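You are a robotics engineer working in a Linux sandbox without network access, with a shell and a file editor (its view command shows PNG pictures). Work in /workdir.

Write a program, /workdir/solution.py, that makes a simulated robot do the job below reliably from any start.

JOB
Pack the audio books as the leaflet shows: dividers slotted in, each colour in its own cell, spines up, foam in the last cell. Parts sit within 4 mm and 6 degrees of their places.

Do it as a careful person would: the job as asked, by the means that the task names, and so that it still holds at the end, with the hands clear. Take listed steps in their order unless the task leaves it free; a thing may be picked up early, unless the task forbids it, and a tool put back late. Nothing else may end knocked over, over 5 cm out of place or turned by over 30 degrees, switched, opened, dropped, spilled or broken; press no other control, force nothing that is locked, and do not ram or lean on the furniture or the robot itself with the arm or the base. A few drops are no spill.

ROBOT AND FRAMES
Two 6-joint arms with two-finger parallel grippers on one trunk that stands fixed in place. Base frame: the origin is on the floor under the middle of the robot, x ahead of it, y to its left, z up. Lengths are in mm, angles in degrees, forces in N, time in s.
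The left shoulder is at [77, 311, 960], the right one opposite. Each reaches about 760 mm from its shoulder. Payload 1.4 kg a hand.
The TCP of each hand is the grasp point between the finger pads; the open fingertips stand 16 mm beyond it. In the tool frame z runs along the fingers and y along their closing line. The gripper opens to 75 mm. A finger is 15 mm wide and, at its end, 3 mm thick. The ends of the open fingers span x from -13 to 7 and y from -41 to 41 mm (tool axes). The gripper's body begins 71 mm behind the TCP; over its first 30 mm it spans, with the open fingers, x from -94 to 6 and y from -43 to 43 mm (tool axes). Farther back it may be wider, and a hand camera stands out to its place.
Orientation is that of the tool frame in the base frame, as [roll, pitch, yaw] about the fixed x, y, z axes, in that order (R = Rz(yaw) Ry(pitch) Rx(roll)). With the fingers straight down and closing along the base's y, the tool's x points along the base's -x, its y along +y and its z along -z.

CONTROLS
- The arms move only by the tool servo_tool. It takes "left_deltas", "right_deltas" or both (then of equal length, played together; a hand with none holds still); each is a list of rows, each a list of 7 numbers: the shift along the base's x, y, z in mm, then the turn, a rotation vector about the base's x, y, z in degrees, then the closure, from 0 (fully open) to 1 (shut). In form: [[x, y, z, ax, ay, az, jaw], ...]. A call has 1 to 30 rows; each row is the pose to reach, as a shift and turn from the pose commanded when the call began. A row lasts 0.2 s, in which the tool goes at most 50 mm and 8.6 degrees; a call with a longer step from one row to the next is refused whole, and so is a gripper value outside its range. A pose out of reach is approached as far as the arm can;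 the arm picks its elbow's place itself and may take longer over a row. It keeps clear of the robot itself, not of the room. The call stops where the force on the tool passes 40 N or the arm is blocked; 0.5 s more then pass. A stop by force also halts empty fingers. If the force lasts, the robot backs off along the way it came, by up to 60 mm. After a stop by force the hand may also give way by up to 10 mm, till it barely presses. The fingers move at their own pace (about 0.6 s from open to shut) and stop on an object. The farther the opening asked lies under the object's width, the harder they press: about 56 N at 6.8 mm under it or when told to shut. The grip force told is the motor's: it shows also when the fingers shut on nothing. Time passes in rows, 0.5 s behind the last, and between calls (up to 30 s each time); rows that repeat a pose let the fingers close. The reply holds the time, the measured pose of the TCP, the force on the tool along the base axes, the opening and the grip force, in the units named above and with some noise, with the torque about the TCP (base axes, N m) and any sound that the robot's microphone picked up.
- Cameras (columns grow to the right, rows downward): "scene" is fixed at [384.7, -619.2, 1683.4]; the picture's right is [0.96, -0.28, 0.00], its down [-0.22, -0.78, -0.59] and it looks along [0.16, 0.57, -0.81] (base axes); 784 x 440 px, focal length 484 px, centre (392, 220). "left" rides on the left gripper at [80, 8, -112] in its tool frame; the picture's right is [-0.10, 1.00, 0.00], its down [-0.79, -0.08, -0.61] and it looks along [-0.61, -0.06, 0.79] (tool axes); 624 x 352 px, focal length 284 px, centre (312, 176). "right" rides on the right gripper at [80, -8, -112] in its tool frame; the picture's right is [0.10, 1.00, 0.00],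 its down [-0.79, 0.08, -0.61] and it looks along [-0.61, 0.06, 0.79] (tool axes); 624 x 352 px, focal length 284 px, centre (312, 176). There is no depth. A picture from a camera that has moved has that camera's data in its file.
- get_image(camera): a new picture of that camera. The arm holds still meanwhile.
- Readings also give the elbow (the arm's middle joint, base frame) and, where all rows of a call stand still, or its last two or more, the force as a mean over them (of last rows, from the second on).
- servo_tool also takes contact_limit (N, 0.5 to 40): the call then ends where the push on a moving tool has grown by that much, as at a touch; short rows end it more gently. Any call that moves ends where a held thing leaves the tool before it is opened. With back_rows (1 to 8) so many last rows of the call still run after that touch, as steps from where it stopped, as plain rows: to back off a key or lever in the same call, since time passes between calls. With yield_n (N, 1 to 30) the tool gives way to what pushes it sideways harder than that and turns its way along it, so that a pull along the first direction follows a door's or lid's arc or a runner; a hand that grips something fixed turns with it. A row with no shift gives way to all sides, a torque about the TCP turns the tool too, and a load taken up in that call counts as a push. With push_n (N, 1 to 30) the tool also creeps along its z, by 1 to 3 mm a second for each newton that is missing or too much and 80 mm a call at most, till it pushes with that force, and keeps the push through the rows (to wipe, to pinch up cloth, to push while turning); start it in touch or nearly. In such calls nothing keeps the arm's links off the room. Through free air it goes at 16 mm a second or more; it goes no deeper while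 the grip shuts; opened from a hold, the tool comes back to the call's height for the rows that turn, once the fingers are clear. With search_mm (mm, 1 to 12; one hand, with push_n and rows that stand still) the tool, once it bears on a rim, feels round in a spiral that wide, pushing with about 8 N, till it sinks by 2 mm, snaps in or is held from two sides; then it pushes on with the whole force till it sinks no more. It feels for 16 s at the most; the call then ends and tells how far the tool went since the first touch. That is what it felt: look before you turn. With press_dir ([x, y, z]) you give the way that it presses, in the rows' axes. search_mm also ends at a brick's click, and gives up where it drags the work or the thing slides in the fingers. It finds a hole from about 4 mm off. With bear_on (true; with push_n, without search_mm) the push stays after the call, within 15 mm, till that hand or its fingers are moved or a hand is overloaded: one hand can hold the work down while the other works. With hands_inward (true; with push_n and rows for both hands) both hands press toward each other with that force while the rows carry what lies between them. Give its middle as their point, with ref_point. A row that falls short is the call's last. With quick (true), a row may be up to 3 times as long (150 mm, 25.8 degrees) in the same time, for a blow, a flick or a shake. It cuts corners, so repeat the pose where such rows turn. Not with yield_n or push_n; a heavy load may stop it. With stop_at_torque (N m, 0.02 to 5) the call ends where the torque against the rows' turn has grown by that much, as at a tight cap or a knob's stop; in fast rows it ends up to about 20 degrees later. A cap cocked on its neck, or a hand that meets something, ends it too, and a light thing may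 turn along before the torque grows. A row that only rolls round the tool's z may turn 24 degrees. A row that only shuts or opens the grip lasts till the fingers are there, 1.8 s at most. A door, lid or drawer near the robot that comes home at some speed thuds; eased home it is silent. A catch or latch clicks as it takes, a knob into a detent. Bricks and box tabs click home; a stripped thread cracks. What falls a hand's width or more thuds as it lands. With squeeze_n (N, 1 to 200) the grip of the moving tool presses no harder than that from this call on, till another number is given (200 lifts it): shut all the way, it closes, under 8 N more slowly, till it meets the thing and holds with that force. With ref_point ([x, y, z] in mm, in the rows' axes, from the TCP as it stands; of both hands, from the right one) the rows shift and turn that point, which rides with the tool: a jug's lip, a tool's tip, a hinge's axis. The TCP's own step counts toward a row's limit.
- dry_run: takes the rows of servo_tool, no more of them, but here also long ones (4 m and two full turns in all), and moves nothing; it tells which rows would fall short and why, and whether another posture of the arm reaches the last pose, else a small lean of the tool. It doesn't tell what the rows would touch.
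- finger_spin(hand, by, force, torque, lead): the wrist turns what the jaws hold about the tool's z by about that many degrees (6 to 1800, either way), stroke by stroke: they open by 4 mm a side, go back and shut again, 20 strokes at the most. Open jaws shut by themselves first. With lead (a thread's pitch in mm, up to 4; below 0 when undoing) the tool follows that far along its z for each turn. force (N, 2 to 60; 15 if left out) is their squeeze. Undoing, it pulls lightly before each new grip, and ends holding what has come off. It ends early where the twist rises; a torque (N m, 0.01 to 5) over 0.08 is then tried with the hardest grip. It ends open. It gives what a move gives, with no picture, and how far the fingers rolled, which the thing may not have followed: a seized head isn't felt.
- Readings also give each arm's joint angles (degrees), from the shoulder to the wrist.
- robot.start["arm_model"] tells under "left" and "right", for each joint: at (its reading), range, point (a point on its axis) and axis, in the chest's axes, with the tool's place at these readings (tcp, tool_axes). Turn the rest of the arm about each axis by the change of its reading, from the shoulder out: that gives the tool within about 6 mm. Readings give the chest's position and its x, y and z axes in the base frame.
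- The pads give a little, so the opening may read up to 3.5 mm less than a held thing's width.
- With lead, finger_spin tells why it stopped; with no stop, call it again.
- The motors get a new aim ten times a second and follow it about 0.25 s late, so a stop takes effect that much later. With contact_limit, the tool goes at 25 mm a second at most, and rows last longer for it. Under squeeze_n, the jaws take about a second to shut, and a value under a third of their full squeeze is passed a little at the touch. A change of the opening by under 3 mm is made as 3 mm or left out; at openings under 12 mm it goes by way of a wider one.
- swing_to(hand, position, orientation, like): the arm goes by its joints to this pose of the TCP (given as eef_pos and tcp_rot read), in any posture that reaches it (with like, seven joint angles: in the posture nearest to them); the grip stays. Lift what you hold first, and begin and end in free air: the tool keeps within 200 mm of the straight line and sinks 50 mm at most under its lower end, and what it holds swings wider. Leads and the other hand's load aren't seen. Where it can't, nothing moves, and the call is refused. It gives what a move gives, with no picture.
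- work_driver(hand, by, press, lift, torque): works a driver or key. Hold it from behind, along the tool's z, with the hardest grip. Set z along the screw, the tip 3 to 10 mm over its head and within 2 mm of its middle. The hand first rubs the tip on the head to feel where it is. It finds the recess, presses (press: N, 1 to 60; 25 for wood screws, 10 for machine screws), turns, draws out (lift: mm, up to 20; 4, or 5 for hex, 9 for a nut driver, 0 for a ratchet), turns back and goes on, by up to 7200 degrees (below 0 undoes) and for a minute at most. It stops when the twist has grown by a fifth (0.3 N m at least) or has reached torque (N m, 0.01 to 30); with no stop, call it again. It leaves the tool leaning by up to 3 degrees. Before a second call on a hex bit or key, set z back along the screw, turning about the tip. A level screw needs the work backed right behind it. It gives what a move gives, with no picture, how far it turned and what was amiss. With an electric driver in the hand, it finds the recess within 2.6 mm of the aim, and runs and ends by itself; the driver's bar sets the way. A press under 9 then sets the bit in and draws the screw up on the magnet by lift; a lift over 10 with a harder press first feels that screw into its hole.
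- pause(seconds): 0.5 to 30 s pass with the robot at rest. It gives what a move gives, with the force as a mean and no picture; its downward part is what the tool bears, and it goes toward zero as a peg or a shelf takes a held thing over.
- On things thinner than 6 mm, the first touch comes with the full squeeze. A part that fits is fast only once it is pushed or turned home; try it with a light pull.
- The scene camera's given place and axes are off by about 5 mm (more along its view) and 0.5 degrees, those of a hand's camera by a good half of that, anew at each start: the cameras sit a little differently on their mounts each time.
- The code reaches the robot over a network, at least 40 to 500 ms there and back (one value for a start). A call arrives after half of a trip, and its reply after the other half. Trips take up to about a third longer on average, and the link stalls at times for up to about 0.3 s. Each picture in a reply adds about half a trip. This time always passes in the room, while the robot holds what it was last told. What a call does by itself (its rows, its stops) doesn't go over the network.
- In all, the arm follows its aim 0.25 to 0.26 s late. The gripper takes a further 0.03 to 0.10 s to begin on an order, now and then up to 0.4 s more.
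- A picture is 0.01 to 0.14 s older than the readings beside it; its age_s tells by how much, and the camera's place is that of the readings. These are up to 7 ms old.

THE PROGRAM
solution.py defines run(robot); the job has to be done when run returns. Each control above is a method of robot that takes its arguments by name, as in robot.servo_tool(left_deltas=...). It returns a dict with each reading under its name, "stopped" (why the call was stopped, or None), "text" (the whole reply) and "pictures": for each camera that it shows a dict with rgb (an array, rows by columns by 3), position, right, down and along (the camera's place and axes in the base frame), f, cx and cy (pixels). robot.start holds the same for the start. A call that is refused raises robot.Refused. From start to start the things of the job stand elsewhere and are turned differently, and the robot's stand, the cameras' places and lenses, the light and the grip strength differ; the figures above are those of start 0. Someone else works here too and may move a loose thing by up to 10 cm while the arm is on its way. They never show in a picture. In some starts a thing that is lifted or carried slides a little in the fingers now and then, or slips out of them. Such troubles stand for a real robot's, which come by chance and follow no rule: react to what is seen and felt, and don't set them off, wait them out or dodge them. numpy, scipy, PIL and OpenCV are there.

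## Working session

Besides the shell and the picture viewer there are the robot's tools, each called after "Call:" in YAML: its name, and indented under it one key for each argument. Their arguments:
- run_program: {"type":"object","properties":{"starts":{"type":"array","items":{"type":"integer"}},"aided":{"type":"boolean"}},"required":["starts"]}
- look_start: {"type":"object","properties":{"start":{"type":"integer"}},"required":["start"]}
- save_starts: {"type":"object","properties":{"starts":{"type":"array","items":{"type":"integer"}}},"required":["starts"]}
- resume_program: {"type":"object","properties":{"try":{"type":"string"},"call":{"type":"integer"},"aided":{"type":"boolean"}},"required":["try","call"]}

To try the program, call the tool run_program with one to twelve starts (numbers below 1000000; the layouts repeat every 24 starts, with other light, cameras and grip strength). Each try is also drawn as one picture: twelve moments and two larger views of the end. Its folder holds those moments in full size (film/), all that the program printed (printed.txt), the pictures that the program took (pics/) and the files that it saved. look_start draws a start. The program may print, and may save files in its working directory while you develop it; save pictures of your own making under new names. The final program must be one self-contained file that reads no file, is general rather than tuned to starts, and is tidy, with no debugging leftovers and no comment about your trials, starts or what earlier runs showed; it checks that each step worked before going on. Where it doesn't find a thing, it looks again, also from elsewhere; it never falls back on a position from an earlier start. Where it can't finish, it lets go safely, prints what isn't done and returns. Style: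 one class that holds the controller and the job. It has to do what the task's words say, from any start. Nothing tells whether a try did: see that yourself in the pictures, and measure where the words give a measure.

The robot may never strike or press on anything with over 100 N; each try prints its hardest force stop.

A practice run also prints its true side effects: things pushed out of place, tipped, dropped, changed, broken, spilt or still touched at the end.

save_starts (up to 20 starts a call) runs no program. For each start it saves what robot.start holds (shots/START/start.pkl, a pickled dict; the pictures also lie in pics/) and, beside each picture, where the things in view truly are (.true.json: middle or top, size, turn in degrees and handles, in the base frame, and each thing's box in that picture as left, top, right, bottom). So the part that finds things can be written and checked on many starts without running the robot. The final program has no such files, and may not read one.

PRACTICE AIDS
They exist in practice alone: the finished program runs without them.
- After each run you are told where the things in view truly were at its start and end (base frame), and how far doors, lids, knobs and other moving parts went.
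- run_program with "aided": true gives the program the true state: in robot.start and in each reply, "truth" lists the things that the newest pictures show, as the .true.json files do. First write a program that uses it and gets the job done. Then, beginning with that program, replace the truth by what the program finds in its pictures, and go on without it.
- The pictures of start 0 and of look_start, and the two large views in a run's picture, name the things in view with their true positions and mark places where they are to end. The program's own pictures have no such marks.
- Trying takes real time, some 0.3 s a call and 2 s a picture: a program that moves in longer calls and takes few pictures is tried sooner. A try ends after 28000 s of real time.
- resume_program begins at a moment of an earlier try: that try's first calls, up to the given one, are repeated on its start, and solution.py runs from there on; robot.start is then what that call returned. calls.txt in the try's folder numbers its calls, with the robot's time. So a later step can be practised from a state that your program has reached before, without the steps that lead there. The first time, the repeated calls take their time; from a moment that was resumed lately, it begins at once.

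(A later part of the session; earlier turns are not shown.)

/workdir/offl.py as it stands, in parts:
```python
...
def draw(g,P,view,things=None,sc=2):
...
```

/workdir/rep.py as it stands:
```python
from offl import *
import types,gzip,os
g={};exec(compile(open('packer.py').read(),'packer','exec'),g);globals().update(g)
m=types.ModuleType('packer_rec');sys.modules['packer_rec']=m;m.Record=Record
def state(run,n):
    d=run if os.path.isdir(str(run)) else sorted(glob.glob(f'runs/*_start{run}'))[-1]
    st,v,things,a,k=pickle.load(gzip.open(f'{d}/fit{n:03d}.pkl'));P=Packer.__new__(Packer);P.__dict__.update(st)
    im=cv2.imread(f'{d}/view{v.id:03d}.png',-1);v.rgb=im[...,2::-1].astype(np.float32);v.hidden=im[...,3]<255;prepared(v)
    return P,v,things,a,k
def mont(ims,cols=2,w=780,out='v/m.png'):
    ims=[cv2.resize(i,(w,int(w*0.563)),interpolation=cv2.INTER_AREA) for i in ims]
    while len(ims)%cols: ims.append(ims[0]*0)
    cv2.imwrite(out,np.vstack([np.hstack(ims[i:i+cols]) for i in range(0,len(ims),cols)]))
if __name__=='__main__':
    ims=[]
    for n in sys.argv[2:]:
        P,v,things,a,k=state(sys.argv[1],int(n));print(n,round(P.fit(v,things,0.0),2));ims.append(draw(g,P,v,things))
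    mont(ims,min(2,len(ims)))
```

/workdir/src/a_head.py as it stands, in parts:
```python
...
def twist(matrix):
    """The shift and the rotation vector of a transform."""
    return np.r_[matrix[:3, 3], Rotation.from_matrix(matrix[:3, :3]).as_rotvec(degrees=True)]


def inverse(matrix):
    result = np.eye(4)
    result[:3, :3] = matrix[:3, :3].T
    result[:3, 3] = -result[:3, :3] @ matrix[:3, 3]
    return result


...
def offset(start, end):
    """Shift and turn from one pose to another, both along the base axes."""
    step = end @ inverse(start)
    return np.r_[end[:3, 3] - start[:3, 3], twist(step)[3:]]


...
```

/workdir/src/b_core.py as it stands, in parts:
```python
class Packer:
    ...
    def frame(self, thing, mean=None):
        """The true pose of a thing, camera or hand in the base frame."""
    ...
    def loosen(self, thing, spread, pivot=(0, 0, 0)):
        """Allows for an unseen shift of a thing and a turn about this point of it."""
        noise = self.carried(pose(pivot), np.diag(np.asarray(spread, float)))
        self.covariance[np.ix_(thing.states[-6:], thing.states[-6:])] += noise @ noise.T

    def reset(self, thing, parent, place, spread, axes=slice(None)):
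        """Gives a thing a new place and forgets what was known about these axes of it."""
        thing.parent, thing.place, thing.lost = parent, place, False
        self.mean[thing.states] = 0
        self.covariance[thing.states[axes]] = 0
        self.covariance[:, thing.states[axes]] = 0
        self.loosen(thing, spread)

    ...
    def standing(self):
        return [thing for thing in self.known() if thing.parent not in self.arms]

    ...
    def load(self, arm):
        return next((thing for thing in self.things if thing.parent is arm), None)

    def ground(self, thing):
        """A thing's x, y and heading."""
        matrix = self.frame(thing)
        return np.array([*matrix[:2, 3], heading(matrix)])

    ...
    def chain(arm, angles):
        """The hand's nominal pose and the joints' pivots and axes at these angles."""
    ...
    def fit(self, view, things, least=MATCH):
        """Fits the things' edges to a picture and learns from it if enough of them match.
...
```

```bash
cd /workdir && for s in 2 5 13 20; do echo == $s; grep -E 'DROP|FOUND|TROUBLE|Error|Trying|time|^SEARCH' runs/015_start$s/log.txt | cut -c1-130 | grep -v '^time'; done; cat t16.py
```

```text
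== 2
DROP cross divider 30
SEARCH 1 cross divider [482.3 476.1 777.5]
FOUND True cross divider [472.4 511.1 827.4 114.1  -0.1   0.2] m=0.48
DROP cross divider 82
SEARCH 2 cross divider [ 503.9 -318.8  827.2]
FOUND True cross divider [ 503.2 -322.1  761.    -1.4   -0.1   -0.8] m=0.53
TROUBLE the left hand doesn't get to its place
TROUBLE the yellow cassette slipped out of the fingers
DROP blue cassette 48
SEARCH 3 blue cassette [422.3 401.6 792.6]
FOUND True blue cassette [422.  399.  747.2   0.1  -0.3   0.6] m=0.50
DROP blue cassette 41
SEARCH 4 blue cassette [ 423.8 -192.5  788.4]
FOUND True blue cassette [ 424.  -196.3  747.1   -2.5   -1.5    0.2] m=0.42
DROP white cassette 35
SEARCH 5 white cassette [ 416.5 -249.3  783.8]
FOUND False white cassette [ 362.9 -381.4  869.5  -75.6  -23.3  -42.3] m=0.13
DROP green cassette 50
SEARCH 6 green cassette [411.1 356.1 798.4]
FOUND True green cassette [411.1 358.6 746.8  -0.3  -0.3   0.4] m=0.68
DROP orange cassette 27
SEARCH 7 orange cassette [ 410.1 -126.5  777.4]
FOUND True orange cassette [ 408.6 -126.1  759.9   19.8   -1.    -0.1] m=0.49
DROP orange cassette 76
SEARCH 8 orange cassette [ 557.4 -193.8  824.4]
FOUND True orange cassette [ 554.4 -200.4  748.    -7.3    1.1   -0.5] m=0.34
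DROP purple cassette 53
SEARCH 9 purple cassette [417.8 309.6 797.6]
FOUND True purple cassette [417.2 315.4 756.9 -33.4  -0.2  -0.3] m=0.65
DROP foam 45
SEARCH 10 foam [453.1 209.7 785.2]
FOUND True foam [452.7 209.1 739.5   0.3   0.2  10.1] m=0.61
== 5
DROP cross divider 72
SEARCH 1 cross divider [510.  479.7 817.4]
FOUND True cross divider [ 508.   480.8  767.9 -116.6    3.1   -4.7] m=0.55
DROP cross divider 74
SEARCH 2 cross divider [ 487.  -312.   821.7]
FOUND True cross divider [ 485.8 -329.3  752.    98.8   -0.1    0.1] m=0.38
DROP red cassette 83
SEARCH 3 red cassette [ 427.9 -151.8  824.7]
FOUND True red cassette [ 430.  -159.4  747.5   -0.9    0.4    0.7] m=0.46
DROP yellow cassette 53
SEARCH 4 yellow cassette [555.  351.8 796. ]
FOUND True yellow cassette [556.1 349.8 768.6 -90.4   0.4   0.1] m=0.66
DROP blue cassette 30
SEARCH 5 blue cassette [426.5 399.7 778.7]
FOUND True blue cassette [426.4 398.3 747.    1.3  -0.3   0.5] m=0.47
DROP blue cassette 62
SEARCH 6 blue cassette [ 420.1 -191.6  790.9]
FOUND True blue cassette [ 420.5 -194.7  754.    20.    -0.9    0.6] m=0.58
DROP green cassette 27
SEARCH 7 green cassette [440.4 359.5 775.8]
FOUND True green cassette [439.9 357.9 747.4  -0.9   0.1   0.1] m=0.72
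DROP orange cassette 51
SEARCH 8 orange cassette [ 423.2 -121.8  783.3]
FOUND True orange cassette [ 423.6 -122.6  757.   -45.9    0.5    1. ] m=0.52
DROP orange cassette 87
SEARCH 9 orange cassette [ 560.6 -188.3  794.3]
FOUND True orange cassette [ 561.1 -187.2  769.5   91.     0.4    0.3] m=0.69
DROP purple cassette 82
SEARCH 10 purple cassette [424.6 335.6 829.9]
FOUND True purple cassette [423.8 334.9 759.7 -16.9   0.   -0. ] m=0.65
DROP foam 35
SEARCH 11 foam [448.8 234.6 781.3]
FOUND True foam [446.8 231.3 740.1   0.1   0.3  -5.1] m=0.41
== 13
Trying again: the box isn't where it was
DROP cross divider 62
SEARCH 1 cross divider [492.8 485.6 806.5]
FOUND True cross divider [494.8 523.9 789.1 113.9  -0.2   0. ] m=0.32
DROP cross divider 36
SEARCH 2 cross divider [ 497.4 -321.4  784.5]
FOUND False cross divider [ 442.  -310.5  797.5  100.3    0.2   -0.3] m=0.04
DROP red cassette 42
SEARCH 3 red cassette [ 430.  -157.3  785. ]
FOUND True red cassette [ 430.5 -155.3  747.1   -5.7   -0.6   -0.2] m=0.36
TROUBLE the yellow cassette slipped out of the fingers
DROP blue cassette 76
SEARCH 4 blue cassette [424.5 404.3 822.9]
FOUND True blue cassette [423.9 408.5 746.9   1.   -0.6   0.7] m=0.55
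DROP blue cassette 31
SEARCH 5 blue cassette [ 424.  -179.6  774. ]
FOUND True blue cassette [ 423.8 -183.9  746.6    0.2   -0.5    0.7] m=0.32
DROP white cassette 30
SEARCH 6 white cassette [ 428.  -220.9  771.5]
FOUND True white cassette [ 391.4 -320.9  885.9 -118.1    0.3   -0.7] m=0.52
TROUBLE the rack isn't where it was
TROUBLE the rack isn't where it was
DROP orange cassette 36
SEARCH 7 orange cassette [ 577.3 -188.7  777. ]
FOUND True orange cassette [ 574.2 -193.   765.7  -87.1    0.1    0.6] m=0.63
TROUBLE the rack isn't where it was
TROUBLE the foam isn't where it was
== 20
DROP cross divider 70
SEARCH 1 cross divider [498.  484.4 817.4]
FOUND True cross divider [499.2 487.4 757.9   9.    0.2   0.1] m=0.10
DROP cross divider 26
SEARCH 2 cross divider [ 505.6 -307.6  772.7]
FOUND True cross divider [ 505.5 -309.1  746.8    3.4   -0.1   -0.2] m=0.65
DROP red cassette 53
SEARCH 3 red cassette [ 419.8 -146.6  799.5]
FOUND True red cassette [ 419.6 -152.6  747.2   -0.1    0.3    0.2] m=0.57
DROP yellow cassette 68
SEARCH 4 yellow cassette [561.1 360.7 801. ]
FOUND True yellow cassette [561.3 358.9 746.2  -0.9   0.1   0.4] m=0.65
DROP blue cassette 48
SEARCH 5 blue cassette [425.7 387.8 798.7]
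FOUND True blue cassette [424.7 392.2 770.9 -91.4  -0.8  -1.2] m=0.70
DROP blue cassette 49
SEARCH 6 blue cassette [ 421.9 -192.6  790.4]
FOUND True blue cassette [ 421.1 -191.   747.1    1.4    1.     1.1] m=0.53
DROP white cassette 27
SEARCH 7 white cassette [ 447.4 -244.   768.4]
FOUND True white cassette [ 447.1 -243.8  760.7    0.    -0.2    0.2] m=0.69
DROP green cassette 46
SEARCH 8 green cassette [425.7 360.9 795.5]
FOUND True green cassette [425.4 359.4 746.8  -0.5   0.2   0.1] m=0.71
DROP orange cassette 64
SEARCH 9 orange cassette [ 437.4 -113.7  803.5]
FOUND True orange cassette [ 437.3 -112.8  746.7   -0.9    0.2    0. ] m=0.79
DROP orange cassette 33
SEARCH 10 orange cassette [ 562.6 -182.   770.7]
FOUND True orange cassette [ 562.4 -183.7  768.5   90.2   -0.2   -0.5] m=0.77
DROP purple cassette 86
SEARCH 11 purple cassette [437.1 312.8 834. ]
FOUND True purple cassette [437.6 316.  757.4 -33.5  -0.7   0.5] m=0.69
DROP foam 61
SEARCH 12 foam [746.8 246.3 810.6]
FOUND True foam [826.  254.6 756.6  70.  -69.2 -67.7] m=0.76
from rep import *
def load_search(d,n):
    st,views,part,centre,truth=pickle.load(gzip.open(f'{d}/search{n:02d}.pkl'));P=Packer.__new__(Packer);P.__dict__.update(st)
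    if not hasattr(P,'certain'): P.certain=P.add_states(np.zeros(6))
    for v in views:
        im=cv2.imread(f'{d}/view{v.id:03d}.png',-1);v.rgb=im[...,2::-1].astype(np.float32);v.hidden=im[...,3]<255;prepared(v)
        if hasattr(v,'eye'): v.camera=Record(kind='camera',name='x',parent=None,place=inverse(v.eye),states=P.certain)
    return P,views,part,centre,truth
def show(P,v,part,tint=False):
    size=np.array(SIZES[part.kind]);c=project(v,apply(P.relative(part,v.camera),(0,0,size[2]/2)))
    im=cv2.resize(v.rgb.astype(np.uint8)[...,::-1],None,fx=2,fy=2,interpolation=cv2.INTER_CUBIC)
    if tint: im=cv2.resize(np.dstack([np.clip(v.tint*(v.depth>0)*170+85,0,255).astype(np.uint8)]*3),None,fx=2,fy=2)
    C=corners(part.shape);px=(project(v,apply(P.relative(part,v.camera),C))+.5)*2
    for a in range(8):
        for b in range(a):
            if np.sum(C[a]!=C[b])==1: cv2.line(im,tuple(px[a].astype(int)),tuple(px[b].astype(int)),(0,0,255) if min(C[a,2],C[b,2])>1 else (0,255,255),2)
    x=int(np.clip(c[0]*2-220,0,im.shape[1]-440));y=int(np.clip(c[1]*2-200,0,im.shape[0]-400))
    return cv2.resize(im[y:y+400,x:x+440],(198,180),interpolation=cv2.INTER_AREA)
if __name__=='__main__':
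    rows=[]
    for spec in sys.argv[2:]:
        d,ns=spec.split(':');d='runs/'+d
        for n in (map(int,ns.split(',')) if ns else range(1,len(glob.glob(d+'/search*'))+1)):
            P,views,part,centre,truth=load_search(d,n);t=time.time();part.lost=True
            ok=P.locate(part,views,centre,heading(P.frame(part)),45);M=P.frame(part);size=np.array(SIZES[part.kind]);mid=M@pose((0,0,size[2]/2))
            flip=mid@pose(turn=(180,0,0))@pose((0,0,-size[2]/2))
            print(d[5:],n,part.name[:6],ok,np.round(mid[:3,3]),'up %.2f'%M[2,2],'score %.0f'%P.pose_scores(views,size,mid[None],True)[0],np.array([P.fit(v,[part],9) for v in views]),'marks %.2f %.2f'%(P.marks_seen(part,views,M),P.marks_seen(part,views,flip)),'%.1fs'%(time.time()-t))
            r=np.hstack([show(P,v,part) for v in views]+[show(P,views[2],part,True)]);cv2.putText(r,f'{d[-2:]}:{n}',(2,14),0,.5,(255,255,255),2);rows.append(r)
    if len(rows)%2: rows.append(rows[0]*0)
    cv2.imwrite(sys.argv[1],np.vstack([np.hstack(rows[i:i+2]) for i in range(0,len(rows),2)]))
```

```bash
cd /workdir && export OMP_NUM_THREADS=1 OPENBLAS_NUM_THREADS=1; python3 t16.py v/m.png 015_start2:1,2,5 015_start5:1,2 015_start13:1,2,6 015_start20:1,12; grep -B12 -A3 -E "doesn't get to its" runs/015_start2/log.txt | cut -c1-200; grep -B8 "Trying again" runs/015_start13/log.txt | cut -c1-200
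```

```text
015_start2 1 cross  True [472. 489. 818.] up -0.41 score 932 [0.49 0.25 0.48] marks 0.90 0.76 4.8s
015_start2 2 cross  True [ 503. -322.  785.] up 1.00 score 1194 [0.81 0.62 0.55] marks 0.83 0.37 4.4s
015_start2 5 white  False [ 368. -348.  877.] up 0.23 score 848 [0.   0.2  0.13] marks 0.84 0.68 3.6s
015_start5 1 cross  True [510. 502. 757.] up -0.45 score 1312 [0.65 0.79 0.57] marks 1.44 0.08 4.4s
015_start5 2 cross  True [ 486. -353.  748.] up -0.15 score 1196 [0.71 0.19 0.4 ] marks 1.67 0.24 4.4s
015_start13 1 cross  True [495. 502. 779.] up -0.41 score 874 [0.71 0.44 0.32] marks 1.79 0.86 4.4s
015_start13 2 cross  False [ 442. -334.  793.] up -0.18 score 966 [0.03 0.49 0.04] marks 1.23 0.64 4.3s
015_start13 6 white  True [ 392. -290.  869.] up -0.47 score 748 [0.06 0.4  0.53] marks 1.21 0.90 3.5s
015_start20 1 cross  True [499. 484. 782.] up 0.99 score 942 [0.51 0.48 0.1 ] marks 0.62 0.69 4.5s
015_start20 12 foam True [792. 254. 756.] up -0.01 score 581 [0.1  0.75 0.79] marks 0.00 0.00 4.0s
   !! call 161 265.5 left hand out of reach, approached as far as the arm can: row 2 (row 2: the arm would meet the other arm; short by 7.0 mm and 1.0 degrees) [[445.1, -48.5, 862.0]]
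      try [-48.8 110.   11.   -1.    9.4  -0.4] [-2.  -2.  -0.6 -0.1 -0.3  0. ]
   !! call 162 266.4 left hand out of reach, approached as far as the arm can: row 2 (row 2: the arm would meet the other arm; short by 8.0 mm and 1.0 degrees) [[439.4, -51.5, 851.6]]
      try [-38.5 106.9  16.7  -1.4   9.1   0.2] [-2.  -2.  -2.  -0.3 -0.3 -0.1]
   !! call 163 267.6 left hand out of reach, approached as far as the arm can: row 3 (row 3: the arm would meet the other arm; short by 6.0 mm and 1.0 degrees) [[438.5, -55.4, 846.8]]
      try [-35.3 103.   20.4  -1.8   7.9  -0.7] [-2.  -2.  -2.  -0.3 -0.3 -0.2]
   !! call 164 271.4 the left forearm leant on something, up to 7 N [[386.9, -167.5, 845.5]]
      try [  6.3 -10.5  -4.3   0.9  -0.7   0.6] [-2.  -2.  -2.  -0.3 -0.3 -0.3]
      try [ 6.4 -9.6 -6.   0.8 -0.6  0.8] [-0.8 -0.5 -2.  -0.2 -0.2 -0.1]
      try [ 5.3 -7.6 -3.2  0.6 -0.6  0.5] [ 0.5  0.9 -2.  -0.2 -0.1  0. ]
      try [ 8.2 -4.   1.2  0.2 -0.1  0.7] [ 1.5  2.  -2.  -0.2 -0.   0.1]
      try [ 1.8 -7.4 -4.8  0.9 -0.6  0.2] [ 2.   2.  -1.2 -0.2 -0.   0.2]
TROUBLE the left hand doesn't get to its place
GRIP yellow cassette left along=-12 tilt=18 lean=0 serves=True cost=18 #169
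      fit 132 view 56 left rackx7 m=0.52 z=2.2
      try [ 3.5 -3.5  0.3  0.  -0.5 -0.2] [ 2.   2.  -1.6 -0.1  0.1  0.3]
      fit 39 view 10 right crossx1 m=nan 
      fit 40 view 10 right crossx1 m=nan 
      fit 41 view 10 right crossx1 m=nan 
SURVEY box [618.2  97.5   3.2] foam [559.5 277.2  -0.8] 0.61 pur pur whi gre yel blu red com cro ora red gre blu ora whi yel cro cro foa
WALL left [-25.   85.3  50.4   0.  160.    0. ] 7/7 from [618.2  97.5   3.2] #23
      fit 42 view 11 left boxx1 m=0.18 z=2.9
      fit 43 view 11 left rackx22 m=0.33 z=5.0
      fit 44 view 11 left boxx1 m=0.18 z=2.9
Trying again: the box isn't where it was
```

View /workdir/v/m.png

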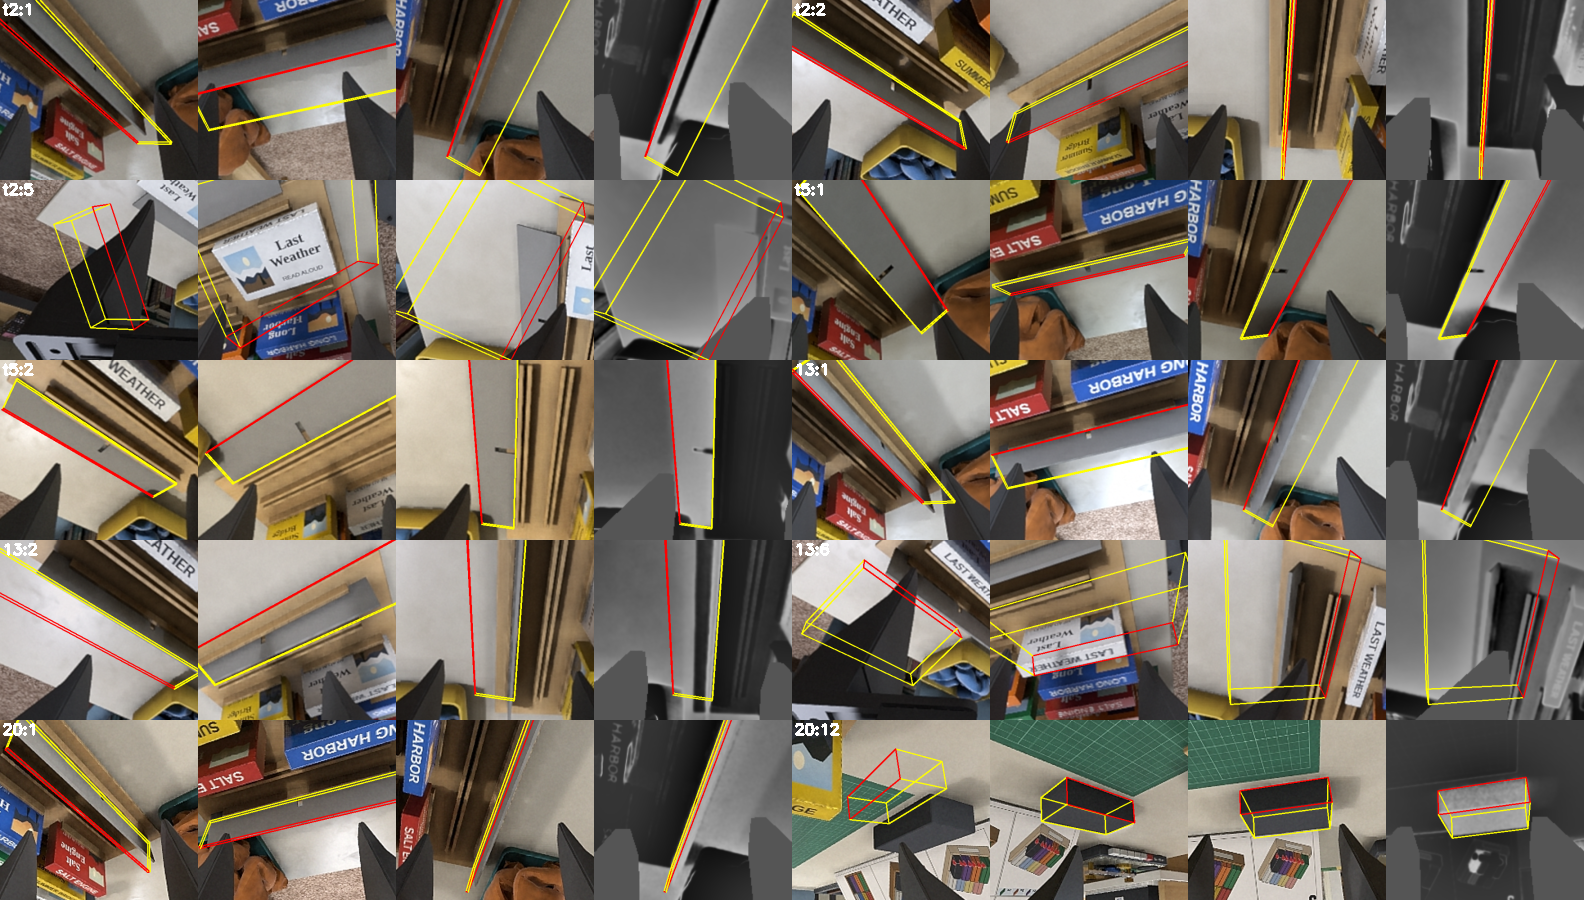

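```bash
cd /workdir && grep -A16 "DROP foam" runs/015_start20/log.txt | cut -c1-200; cat rep.py
```

```text
DROP foam 61
      fit 285 view 136 left rackx21 m=0.26 z=1.5
      fit 286 view 136 left rackx21 m=0.33 z=3.6
      fit 287 view 136 left rackx21 m=0.28 z=2.8
      fit 288 view 137 left rackx21 m=0.62 z=1.9
      fit 289 view 138 left rackx21 m=nan 
SEARCH 12 foam [746.8 246.3 810.6]
      fit 290 view 136 left foamx1 m=0.11 z=1.6
      fit 291 view 137 left foamx1 m=0.76 z=1.2
      fit 292 view 138 left foamx1 m=0.76 z=0.8
FOUND True foam [826.  254.6 756.6  70.  -69.2 -67.7] m=0.76
time 5.560926898000005
from offl import *
import types,gzip,os
g={};exec(compile(open('packer.py').read(),'packer','exec'),g);globals().update(g)
m=types.ModuleType('packer_rec');sys.modules['packer_rec']=m;m.Record=Record
def state(run,n):
    d=run if os.path.isdir(str(run)) else sorted(glob.glob(f'runs/*_start{run}'))[-1]
    st,v,things,a,k=pickle.load(gzip.open(f'{d}/fit{n:03d}.pkl'));P=Packer.__new__(Packer);P.__dict__.update(st)
    im=cv2.imread(f'{d}/view{v.id:03d}.png',-1);v.rgb=im[...,2::-1].astype(np.float32);v.hidden=im[...,3]<255;prepared(v)
    return P,v,things,a,k
def mont(ims,cols=2,w=780,out='v/m.png'):
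    ims=[cv2.resize(i,(w,int(w*0.563)),interpolation=cv2.INTER_AREA) for i in ims]
    while len(ims)%cols: ims.append(ims[0]*0)
    cv2.imwrite(out,np.vstack([np.hstack(ims[i:i+cols]) for i in range(0,len(ims),cols)]))
if __name__=='__main__':
    ims=[]
    for n in sys.argv[2:]:
        P,v,things,a,k=state(sys.argv[1],int(n));print(n,round(P.fit(v,things,0.0),2));ims.append(draw(g,P,v,things))
    mont(ims,min(2,len(ims)))
```

```bash
cd /workdir && export OMP_NUM_THREADS=1 OPENBLAS_NUM_THREADS=1; python3 rep.py 20 285 288; python3 - <<'E'
from rep import *
ims=[]
for sp,n in (('13',42),('20',290),('20',291),('20',285)):
    P,v,things,a,k=state(sp,n);ims.append(draw(g,P,v,P.standing()))
mont(ims)
E
```

```text
285 0.26
288 0.62
```

View /workdir/v/m.png

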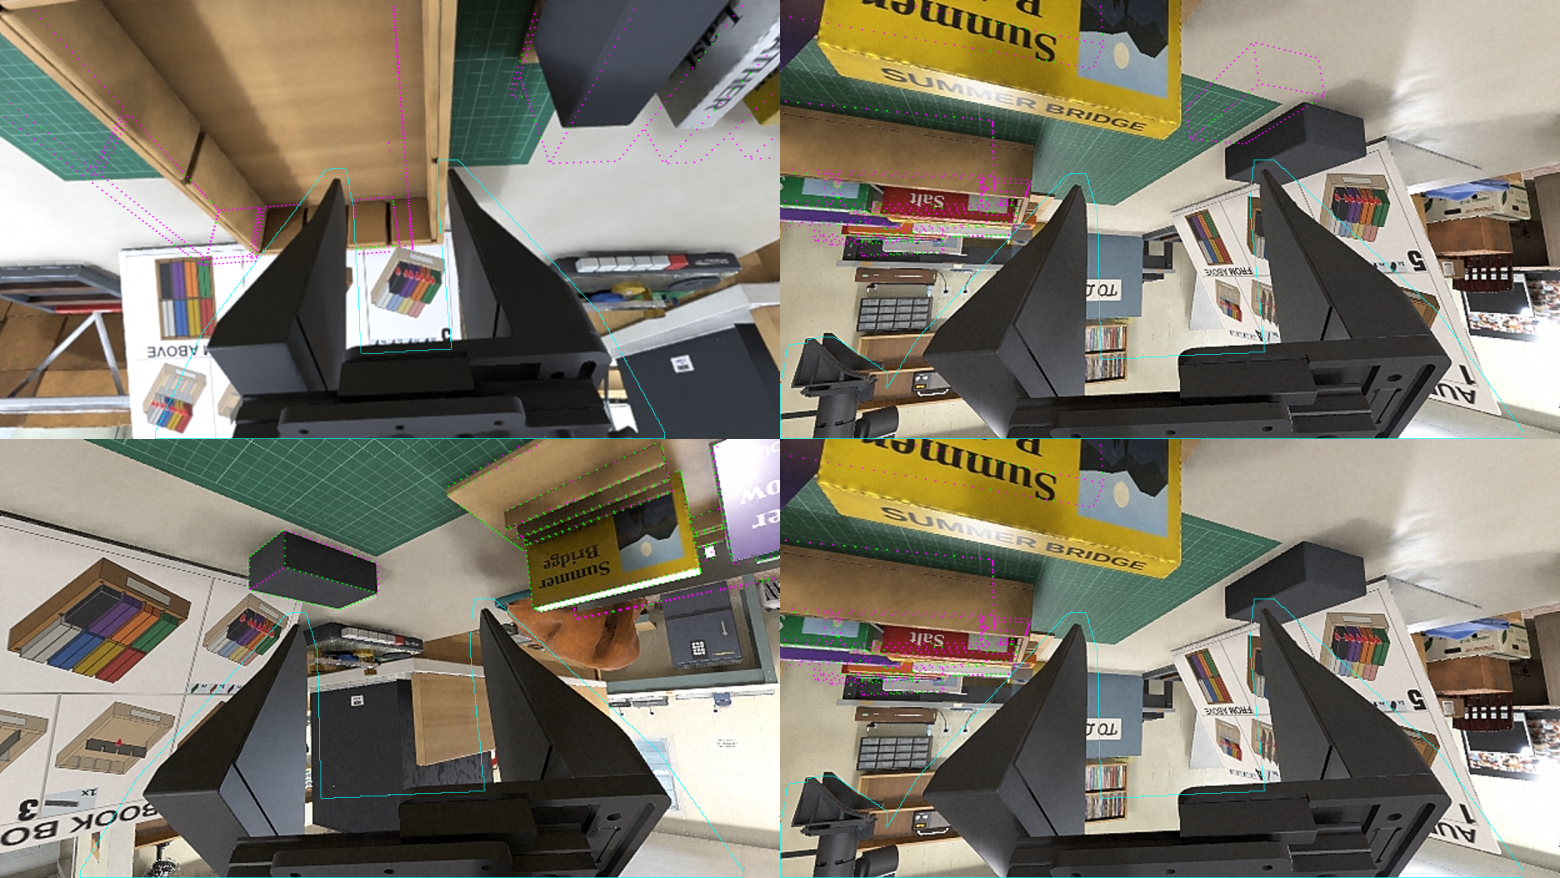

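```bash
cd /workdir && export OMP_NUM_THREADS=1 OPENBLAS_NUM_THREADS=1; python3 - <<'E'
from rep import *
np.set_printoptions(precision=1,suppress=True,linewidth=200)
for sp,n,th in (('13',42,None),('20',290,None),('20',291,None)):
  for rep in range(3):
    P,v,things,a,k=state(sp,n);arm=P.arms[0];P.random=np.random.default_rng(rep)
    if sp=='20':
        P0,v0,*_=state(sp,285 if n==290 else 288);P0.reset(P0.foam,None,state(sp,292)[0].frame(state(sp,292)[0].foam),[2,2,1,.3,.3,1]);P,v=P0,v0;arm=P.arms[0];P.random=np.random.default_rng(rep)
    F=P.frame(arm);P.loosen(arm,(6,6,6,4,4,4))
    m=P.fit(v,P.standing(),0.2);print(sp,n,round(m,2),'tool',twist(inverse(F)@P.frame(arm)),'ang',arm.angles,twist(F)[:3], 'kin',offset(P.chain(arm,arm.angles)[0],arm.reading))
E
grep -n "" runs/015_start13/calls.txt | sed -n 22,27p | cut -c1-200; head -c 600 runs/015_start13/printed.txt
```

```text
13 42 0.23 tool [  1.1  -7.6 -12.9   3.8  -2.1  -0.1] ang [13.  68.6 27.6 66.3 93.3 12.9] [590.1 181.  851.1] kin [-0.3  0.5 -0.8  0.1  0.1  0. ]
13 42 0.26 tool [  4.   -7.6 -15.1   3.9  -2.9  -0.4] ang [13.  68.6 27.6 66.3 93.3 12.9] [590.1 181.  851.1] kin [-0.3  0.5 -0.8  0.1  0.1  0. ]
13 42 0.26 tool [  3.6  -7.6 -15.    3.9  -2.9  -0.4] ang [13.  68.6 27.6 66.3 93.3 12.9] [590.1 181.  851.1] kin [-0.3  0.5 -0.8  0.1  0.1  0. ]
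20 290 0.5 tool [17.  -6.4 27.1  7.4  2.2 -1. ] ang [-14.6  70.2  21.3  69.5  48.9 -66.5] [638.  369.2 882.9] kin [ 0.4  0.8  3.1  0.2 -0.5  0.1]
20 290 0.48 tool [24.  -5.1 16.4  5.1  1.9 -2.6] ang [-14.6  70.2  21.3  69.5  48.9 -66.5] [638.  369.2 882.9] kin [ 0.4  0.8  3.1  0.2 -0.5  0.1]
20 290 0.42 tool [21.7  1.4 14.6  5.6  2.  -1.7] ang [-14.6  70.2  21.3  69.5  48.9 -66.5] [638.  369.2 882.9] kin [ 0.4  0.8  3.1  0.2 -0.5  0.1]
20 291 0.63 tool [ 0.1  1.8 -1.8  0.7  0.4  0.1] ang [ 24.6  60.8  40.3  62.2 131.   72.5] [599.5 151.  875.4] kin [ 1.3  0.7  0.6 -0.  -0.   0.1]
20 291 0.63 tool [-0.8  1.8 -2.1  0.8  0.6 -0.1] ang [ 24.6  60.8  40.3  62.2 131.   72.5] [599.5 151.  875.4] kin [ 1.3  0.7  0.6 -0.  -0.   0.1]
20 291 0.63 tool [-0.7  2.  -2.1  0.8  0.6 -0. ] ang [ 24.6  60.8  40.3  62.2 131.   72.5] [599.5 151.  875.4] kin [ 1.3  0.7  0.6 -0.  -0.   0.1]
22:22 37.6 s get_image
23:23 41.5 s dry_run
24:24 44.6 s servo_tool
25:25 48.2 s servo_tool
26:26 48.3 s get_image
27:27 50.4 s servo_tool
```

```bash
cd /workdir && export OMP_NUM_THREADS=1 OPENBLAS_NUM_THREADS=1; grep -v "crossx1" runs/015_start13/log.txt | head -42 | cut -c1-160; python3 - <<'E'
from rep import *
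np.set_printoptions(precision=1,suppress=True,linewidth=200)
ims=[]
import re
for n in (42,45,47,48):
    P,v,things,a,k=state('13',n);print(n,v.id,P.arms[0].angles,twist(P.frame(P.arms[0])),P.mean[P.arms[0].states],P.ground(P.box));ims.append(draw(g,P,v,P.standing()))
mont(ims)
E
```

```text
   place rack [488. 378.] 0 0.41
   place rack [ 488. -214.] 0 0.51
   place box [612.  94.] 2 0.98
   place foam [555. 280.] 0 0.98
      fit 1 view 1 scene rackx22 m=0.68 z=2.5
      fit 2 view 3 left rackx22 m=0.61 z=6.2
      fit 7 view 4 left rackx22 m=0.58 z=5.1
      fit 12 view 5 left rackx22 m=0.63 z=6.0
      fit 17 view 6 left rackx22 m=0.65 z=3.7
      fit 22 view 7 right rackx22 m=0.57 z=5.7
      fit 27 view 8 right rackx22 m=0.58 z=5.1
      fit 32 view 9 right rackx22 m=0.64 z=3.9
      fit 37 view 10 right rackx22 m=0.60 z=2.6
SURVEY box [618.2  97.5   3.2] foam [559.5 277.2  -0.8] 0.61 pur pur whi gre yel blu red com cro ora red gre blu ora whi yel cro cro foa
WALL left [-25.   85.3  50.4   0.  160.    0. ] 7/7 from [618.2  97.5   3.2] #23
      fit 42 view 11 left boxx1 m=0.18 z=2.9
      fit 43 view 11 left rackx22 m=0.33 z=5.0
      fit 44 view 11 left boxx1 m=0.18 z=2.9
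Trying again: the box isn't where it was
   place box [663.2 122.5] 3 0.53
      fit 45 view 12 scene boxx1 m=0.62 z=0.6
      fit 46 view 14 left boxx1 m=0.62 z=2.6
WALL left [-25.   85.3  50.4   0.  150.    0. ] 8/8 from [663.2 121.    4.3] #35
      fit 47 view 15 left boxx1 m=0.59 z=3.3
      try [-4.4 -0.8 -3.6  0.1 -0.8  0.2] [0. 0. 0. 0. 0. 0.]
      try [-0.3 -0.4 -0.9  0.1 -0.  -0.2] [-0.3  0.1 -0.8 -0.   0.1  0. ]
   closed 10.8
      fit 48 view 16 left boxx1 m=0.62 z=1.8
      fit 49 view 17 left boxx1 m=0.67 z=2.0
LABEL 1 box [446.9  28.5   0.6] #57
GRIP comb divider left along=-62 tilt=8 lean=0 serves=True cost=8 #57
      fit 50 view 18 left rackx10 m=0.54 z=4.2
      try [ 1.7 -0.4  1.5  0.2  0.2 -0.1] [-0.3  0.2 -0.9  0.   0.1  0. ]
   over m=0.40 [ 0.2 -0.7  1.2 -0.1  0.1  0. ]
   closed 2.2
   shift [-33.4 422.  103.6] [133.6 419.4 103.8] #63
      fit 51 view 19 right boxx1 m=0.58 z=2.7
      fit 52 view 20 left boxx1 m=0.54 z=2.3
      fit 53 view 20 left combx1 m=0.71 z=1.0
      fit 54 view 19 right combx1 m=0.71 z=1.4
   seen [-0.3 80.3 70.5] [ -0.8 -85.7  89.1] in hand [-63.7  -0.   44.3  -0.3 172.6  -0.2] #66
      try [ 1.6  0.5  1.6  0.4  0.4 -0.1] [-0.1  0.2 -0.7  0.1  0.1  0. ]
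42 11 [13.  68.6 27.6 66.3 93.3 12.9] [590.1 181.  851.1  -4.5 159.2   0.4] [  0.5   0.2  -0.7  -2.    2.2   2.9  -0.1   0.   -0.   -0.   -0.    0.1  -0.1   0.   -0.1 -13.5   7.1   0.4  -0.1  -0.3  -0.   -0.    0.    0.    0.    0. ] [618.2  97.5   3.2]
45 12 [-33.   -7.9 111.4  78.5  88.2 -34.9] [203.7 436.2 985.8  -0.5 179.4   0.9] [  0.5   0.2  -0.7  -2.    2.2   2.9  -0.1   0.   -0.   -0.   -0.    0.1  -0.1   0.   -0.1 -13.5   7.1   0.4  -0.1  -0.3  -0.   -0.    0.    0.    0.    0. ] [663.2 122.5   3.2]
47 15 [10.4 67.  33.3 52.1 94.8 10.2] [634.9 203.9 851.2  -5.1 149.1   1. ] [  0.5   0.5  -0.7  -2.2   2.3   2.8  -0.    0.   -0.1  -0.1  -0.    0.1  -0.1  -0.   -0.2 -13.9   7.    0.4  -0.1  -0.4   0.3  -0.3  -0.3  -0.1  -0.    0.1] [663.2 121.    4.3]
48 16 [36.9 25.8 79.1 67.3 93.1 24.1] [355.1  65.8 952.   14.6 167.5  -1.5] [  0.8   0.   -0.5  -2.    2.3   3.   -0.    0.1  -0.2  -0.   -0.1   0.   -0.1  -0.   -0.3 -12.1   8.   -0.5  -0.3  -0.5   0.   -0.1  -0.   -0.    0.    0. ] [446.9  24.6   0.1]
```

View /workdir/v/m.png

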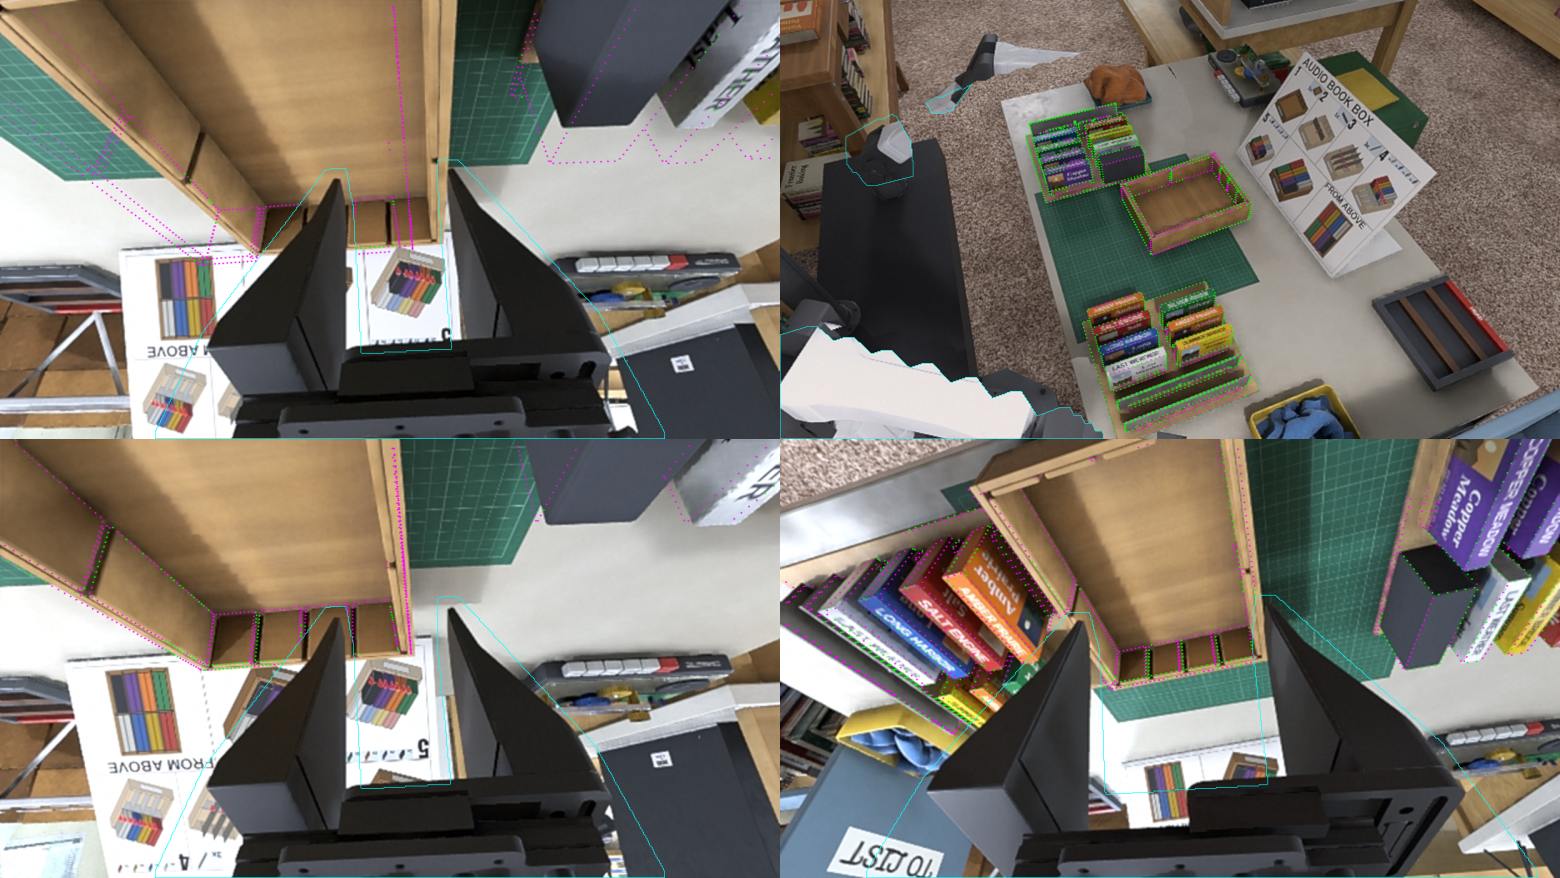

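```bash
cd /workdir && ls runs/015_start20/pics | tail -12; tail -14 runs/015_start20/calls.txt; for f in $(ls runs/015_start20/pics/*.json | grep -v true | tail -3); do python3 -c "
import json,sys;d=json.load(open('$f'));print({k:v for k,v in d.items()})" | cut -c1-500; done; tail -16 runs/015_start20/log.txt | grep '!!'; grep '!!' runs/015_start20/log.txt | cut -c1-220
```

```text
454_left.json
454_left.png
456_left.json
456_left.png
459_left.json
459_left.png
470_left.json
470_left.png
472_left.json
472_left.png
474_left.json
474_left.png
409 891.3 s servo_tool
410 893.8 s servo_tool
411 898.5 s servo_tool
412 901.4 s servo_tool
413 903.0 s servo_tool
414 904.5 s servo_tool
415 906.2 s servo_tool
416 910.0 s servo_tool
417 913.0 s servo_tool
418 913.3 s get_image
419 918.7 s servo_tool
420 919.1 s get_image
421 922.4 s servo_tool
422 922.8 s get_image
{'position': [567.8, 486.7, 910.3], 'right': [0.8739, 0.4693, 0.1271], 'down': [-0.0453, -0.1817, 0.9823], 'along': [0.484, -0.8642, -0.1374], 'f': 284.0, 'cx': 312.0, 'cy': 176.0, 'age_s': 0.019}
{'position': [507.3, 39.7, 904.5], 'right': [-0.7468, 0.6647, -0.0201], 'down': [0.0833, 0.1235, 0.9889], 'along': [0.6597, 0.7369, -0.1475], 'f': 284.0, 'cx': 312.0, 'cy': 176.0, 'age_s': 0.044}
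{'position': [493.9, 264.5, 928.5], 'right': [0.1187, 0.9925, 0.0277], 'down': [0.2741, -0.0596, 0.9599], 'along': [0.9544, -0.1065, -0.2791], 'f': 284.0, 'cx': 312.0, 'cy': 176.0, 'age_s': 0.05}
   !! call 204 429.0 right hand out of reach, approached as far as the arm can: row 6 (row 6: the arm can't take that pose from this posture; short by 5.0 mm and 0.0 degrees) [[493.1, 57.9, 900.5]]
```

```bash
cd /workdir && python3 - <<'E'
import cv2,glob,numpy as np
a=cv2.imread(sorted(glob.glob('runs/015_start20/pics/*scene.png'))[0]);f=sorted(glob.glob('runs/015_start20/film/*'));print(f[-3:])
b=cv2.imread(f[-1]);print(b.shape)
cv2.imwrite('v/m.png',np.hstack([a,cv2.resize(b,(int(b.shape[1]*440/b.shape[0]),440))]))
E
```

```text
['runs/015_start20/film/09_681s.png', 'runs/015_start20/film/10_802s.png', 'runs/015_start20/film/11_923s.png']
(400, 640, 3)
```

View /workdir/v/m.png

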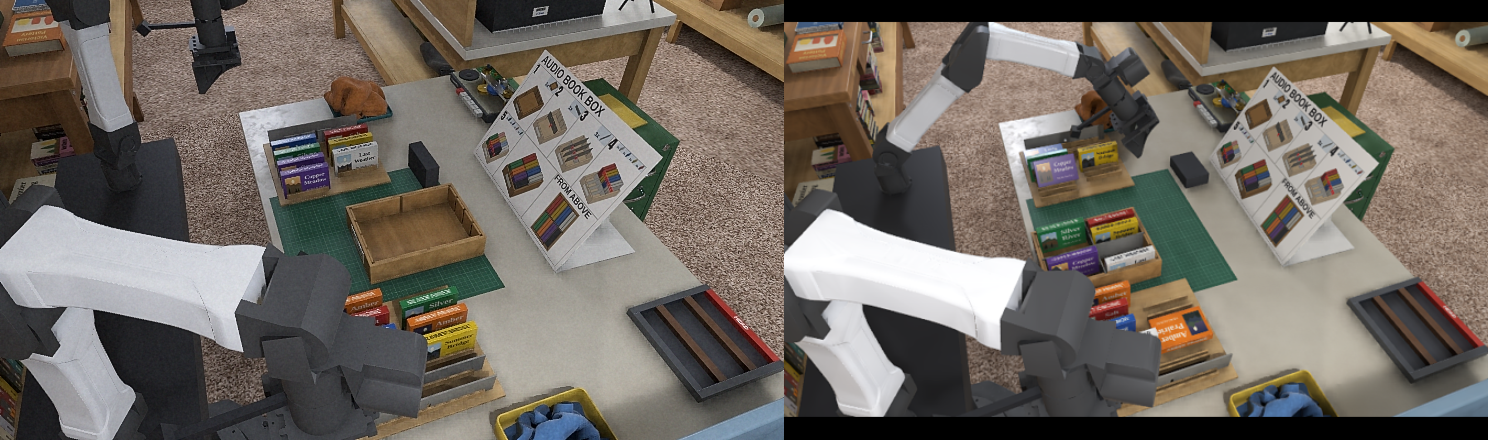

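```bash
cd /workdir && python3 - <<'E'
import re,glob,collections
cnt=collections.Counter();shown=0
for f in sorted(glob.glob('runs/015_start*/log.txt')):
    L=open(f).read().split('\n');run=[]
    for l in L:
        if l.startswith('      try'): run.append(l)
        else:
            if run:
                cnt[(len(run),'settle' in l)]+=1
                if len(run)>=7 and shown<5: shown+=1;print(f[5:16]);print('\n'.join(x[9:] for x in run));print(l[:80])
            run=[]
print(sorted(cnt.items()))
E
```

```text
015_start13
 [ 0.9  0.4  2.4 -0.4  0.2  0.3] [ 0.8 -0.1  2.   0.1 -0.3  0.1]
 [ 2.2  0.2  2.  -0.2  0.4  0.1] [ 0.7 -0.2  2.  -0.  -0.3  0.1]
 [ 1.8 -0.2  2.1 -0.2  0.3  0.1] [ 0.9 -0.2  2.  -0.1 -0.3  0.1]
 [ 1.8  0.6  2.  -0.3  0.2  0.1] [ 1.1 -0.2  2.  -0.1 -0.3  0.1]
 [ 1.3 -0.7  1.7 -0.1  0.3  0.2] [ 1.2 -0.3  2.  -0.1 -0.3  0.1]
 [ 1.9 -0.4  1.1 -0.1  0.4 -0. ] [ 1.3 -0.2  2.  -0.1 -0.3  0.1]
 [ 0.7  0.3  1.4 -0.1  0.1  0.3] [ 1.5 -0.1  2.  -0.2 -0.3  0.1]
   settle [-107.9  -29.9   82.5] [  0.1 -30.5  97.4] #210
015_start2/
 [ 3.5 -3.5  0.3  0.  -0.5 -0.2] [ 2.   2.  -1.6 -0.1  0.1  0.3]
 [ 5.7 -4.1  1.6  0.4 -0.2 -0. ] [ 2.   2.  -1.4 -0.1  0.2  0.3]
 [ 4.3 -3.6  0.1 -0.  -0.2 -0. ] [ 2.   2.  -0.9 -0.   0.2  0.3]
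 [ 5.4 -4.   1.4  0.4 -0.2 -0. ] [ 2.   2.  -0.7 -0.   0.2  0.3]
 [ 3.2 -4.2 -1.   0.1 -0.2  0.1] [ 2.   2.  -0.3  0.   0.2  0.3]
 [ 4.1 -5.1 -0.3  0.1  0.   0.1] [ 2.   2.  -0.3  0.   0.2  0.3]
 [ 5.  -5.5  0.2  0.2  0.1  0.1] [ 2.   2.  -0.1  0.1  0.2  0.3]
 [ 5.1 -5.6  0.1  0.2  0.2  0.1] [2.  2.  0.2 0.1 0.2 0.3]
 [ 4.7 -5.5 -0.2  0.2  0.1  0.1] [2.  2.  0.4 0.1 0.2 0.3]
   over m=0.67 [ 2.8 -4.6 -3.2  0.1 -0.3 -0. ]
015_start2/
 [ 2.2 -3.5  2.7  0.5  0.7 -0.2] [ 1.9  2.  -1.2  0.2 -0.3 -0.2]
 [ 2.8 -3.   1.9  0.2  0.8 -0.3] [ 2.   2.  -0.7  0.2 -0.3 -0.2]
 [ 1.4 -1.1  0.4  0.1  0.5  0.1] [ 2.   2.  -0.2  0.3 -0.3 -0.2]
 [ 1.  -1.5  0.6  0.2  0.5  0.1] [ 2.   2.   0.   0.3 -0.3 -0.2]
 [ 2.  -1.3  0.4  0.3  0.5 -0.1] [ 2.   2.   0.2  0.3 -0.3 -0.2]
 [ 0.3 -2.2  0.6  0.3  0.5  0.1] [ 2.   2.   0.4  0.3 -0.3 -0.2]
 [ 0.4 -1.3  0.6  0.1  0.3 -0.3] [ 2.   2.   0.5  0.3 -0.3 -0.1]
 [ 0.6 -1.5  0.6  0.2  0.5  0.1] [ 2.   2.   0.6  0.3 -0.3 -0.2]
 [ 0.9 -0.8 -0.2  0.2  0.4  0.1] [ 2.   2.   0.8  0.3 -0.3 -0.2]
   settle [-109.    70.9   83.8] [-0.9 70.7 98.3] #334
015_start5/
 [ 7.9 -0.9  7.6  0.4  1.4 -0.3] [ 0.6  0.4  1.9  0.2 -0.3 -0. ]
 [ 1.6 -0.8  3.8  0.5  0.5 -0.1] [ 1.3  0.6  2.   0.3 -0.3 -0.1]
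 [ 1.8 -1.   4.3  0.4  0.4  0. ] [ 1.3  0.7  2.   0.3 -0.3 -0. ]
 [ 2.6 -1.   4.   0.4  0.6 -0.1] [ 1.4  0.8  2.   0.3 -0.3 -0. ]
 [ 2.6 -1.   4.   0.5  0.6 -0.1] [ 1.5  1.   2.   0.3 -0.3 -0. ]
 [ 2.5 -0.6  3.9  0.4  0.6 -0.1] [ 1.6  1.1  2.   0.3 -0.3  0. ]
 [ 2.2 -0.5  4.   0.4  0.5 -0.1] [ 1.8  1.2  2.   0.3 -0.3  0. ]
 [ 2.1 -0.5  3.9  0.4  0.5 -0.1] [ 1.8  1.3  2.   0.3 -0.3  0. ]
 [ 1.8 -1.4  3.9  0.4  0.5  0. ] [ 1.9  1.4  2.   0.3 -0.3  0. ]
   over m=0.49 [ 5.8 -0.5  7.1  0.5  1.3 -0.3]
015_start5/
 [ 3.2  1.3  0.4 -0.4  0.5  0.5] [ 1.  -0.4  1.2 -0.  -0.2  0.1]
 [-1.  -1.2 -1.8  0.1  0.   0. ] [ 1.4 -0.6  1.5 -0.1 -0.3  0.1]
 [ 2.4  0.5  0.6 -0.2  0.2  0.3] [ 1.4 -0.4  1.2 -0.1 -0.3  0.1]
 [ 2.5  0.7  0.6 -0.3  0.3  0.3] [ 1.7 -0.4  1.5 -0.2 -0.3  0.1]
 [ 2.   0.3  0.4 -0.2  0.2  0.3] [ 1.9 -0.5  1.8 -0.2 -0.3  0.2]
 [ 1.5  0.4  0.8 -0.1  0.2  0.3] [ 2.  -0.5  2.  -0.3 -0.3  0.2]
 [ 1.5  0.4  0.6 -0.2  0.2  0.2] [ 2.  -0.5  2.  -0.3 -0.3  0.2]
 [ 1.3  0.5  0.6 -0.1  0.2  0.2] [ 2.  -0.6  2.  -0.3 -0.3  0.2]
 [ 3.2  0.6  2.  -0.1  0.2  0.3] [ 2.  -0.6  2.  -0.3 -0.3  0.2]
   settle [  6.7 -66.1  80.6] [114.8 -66.4  95.3] #275
[((1, False), 57), ((1, True), 4), ((2, False), 12), ((2, True), 5), ((3, False), 1), ((3, True), 6), ((4, False), 3), ((4, True), 3), ((5, False), 1), ((5, True), 1), ((6, False), 1), ((6, True), 5), ((7, True), 1), ((9, False), 4), ((9, True), 3)]
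```

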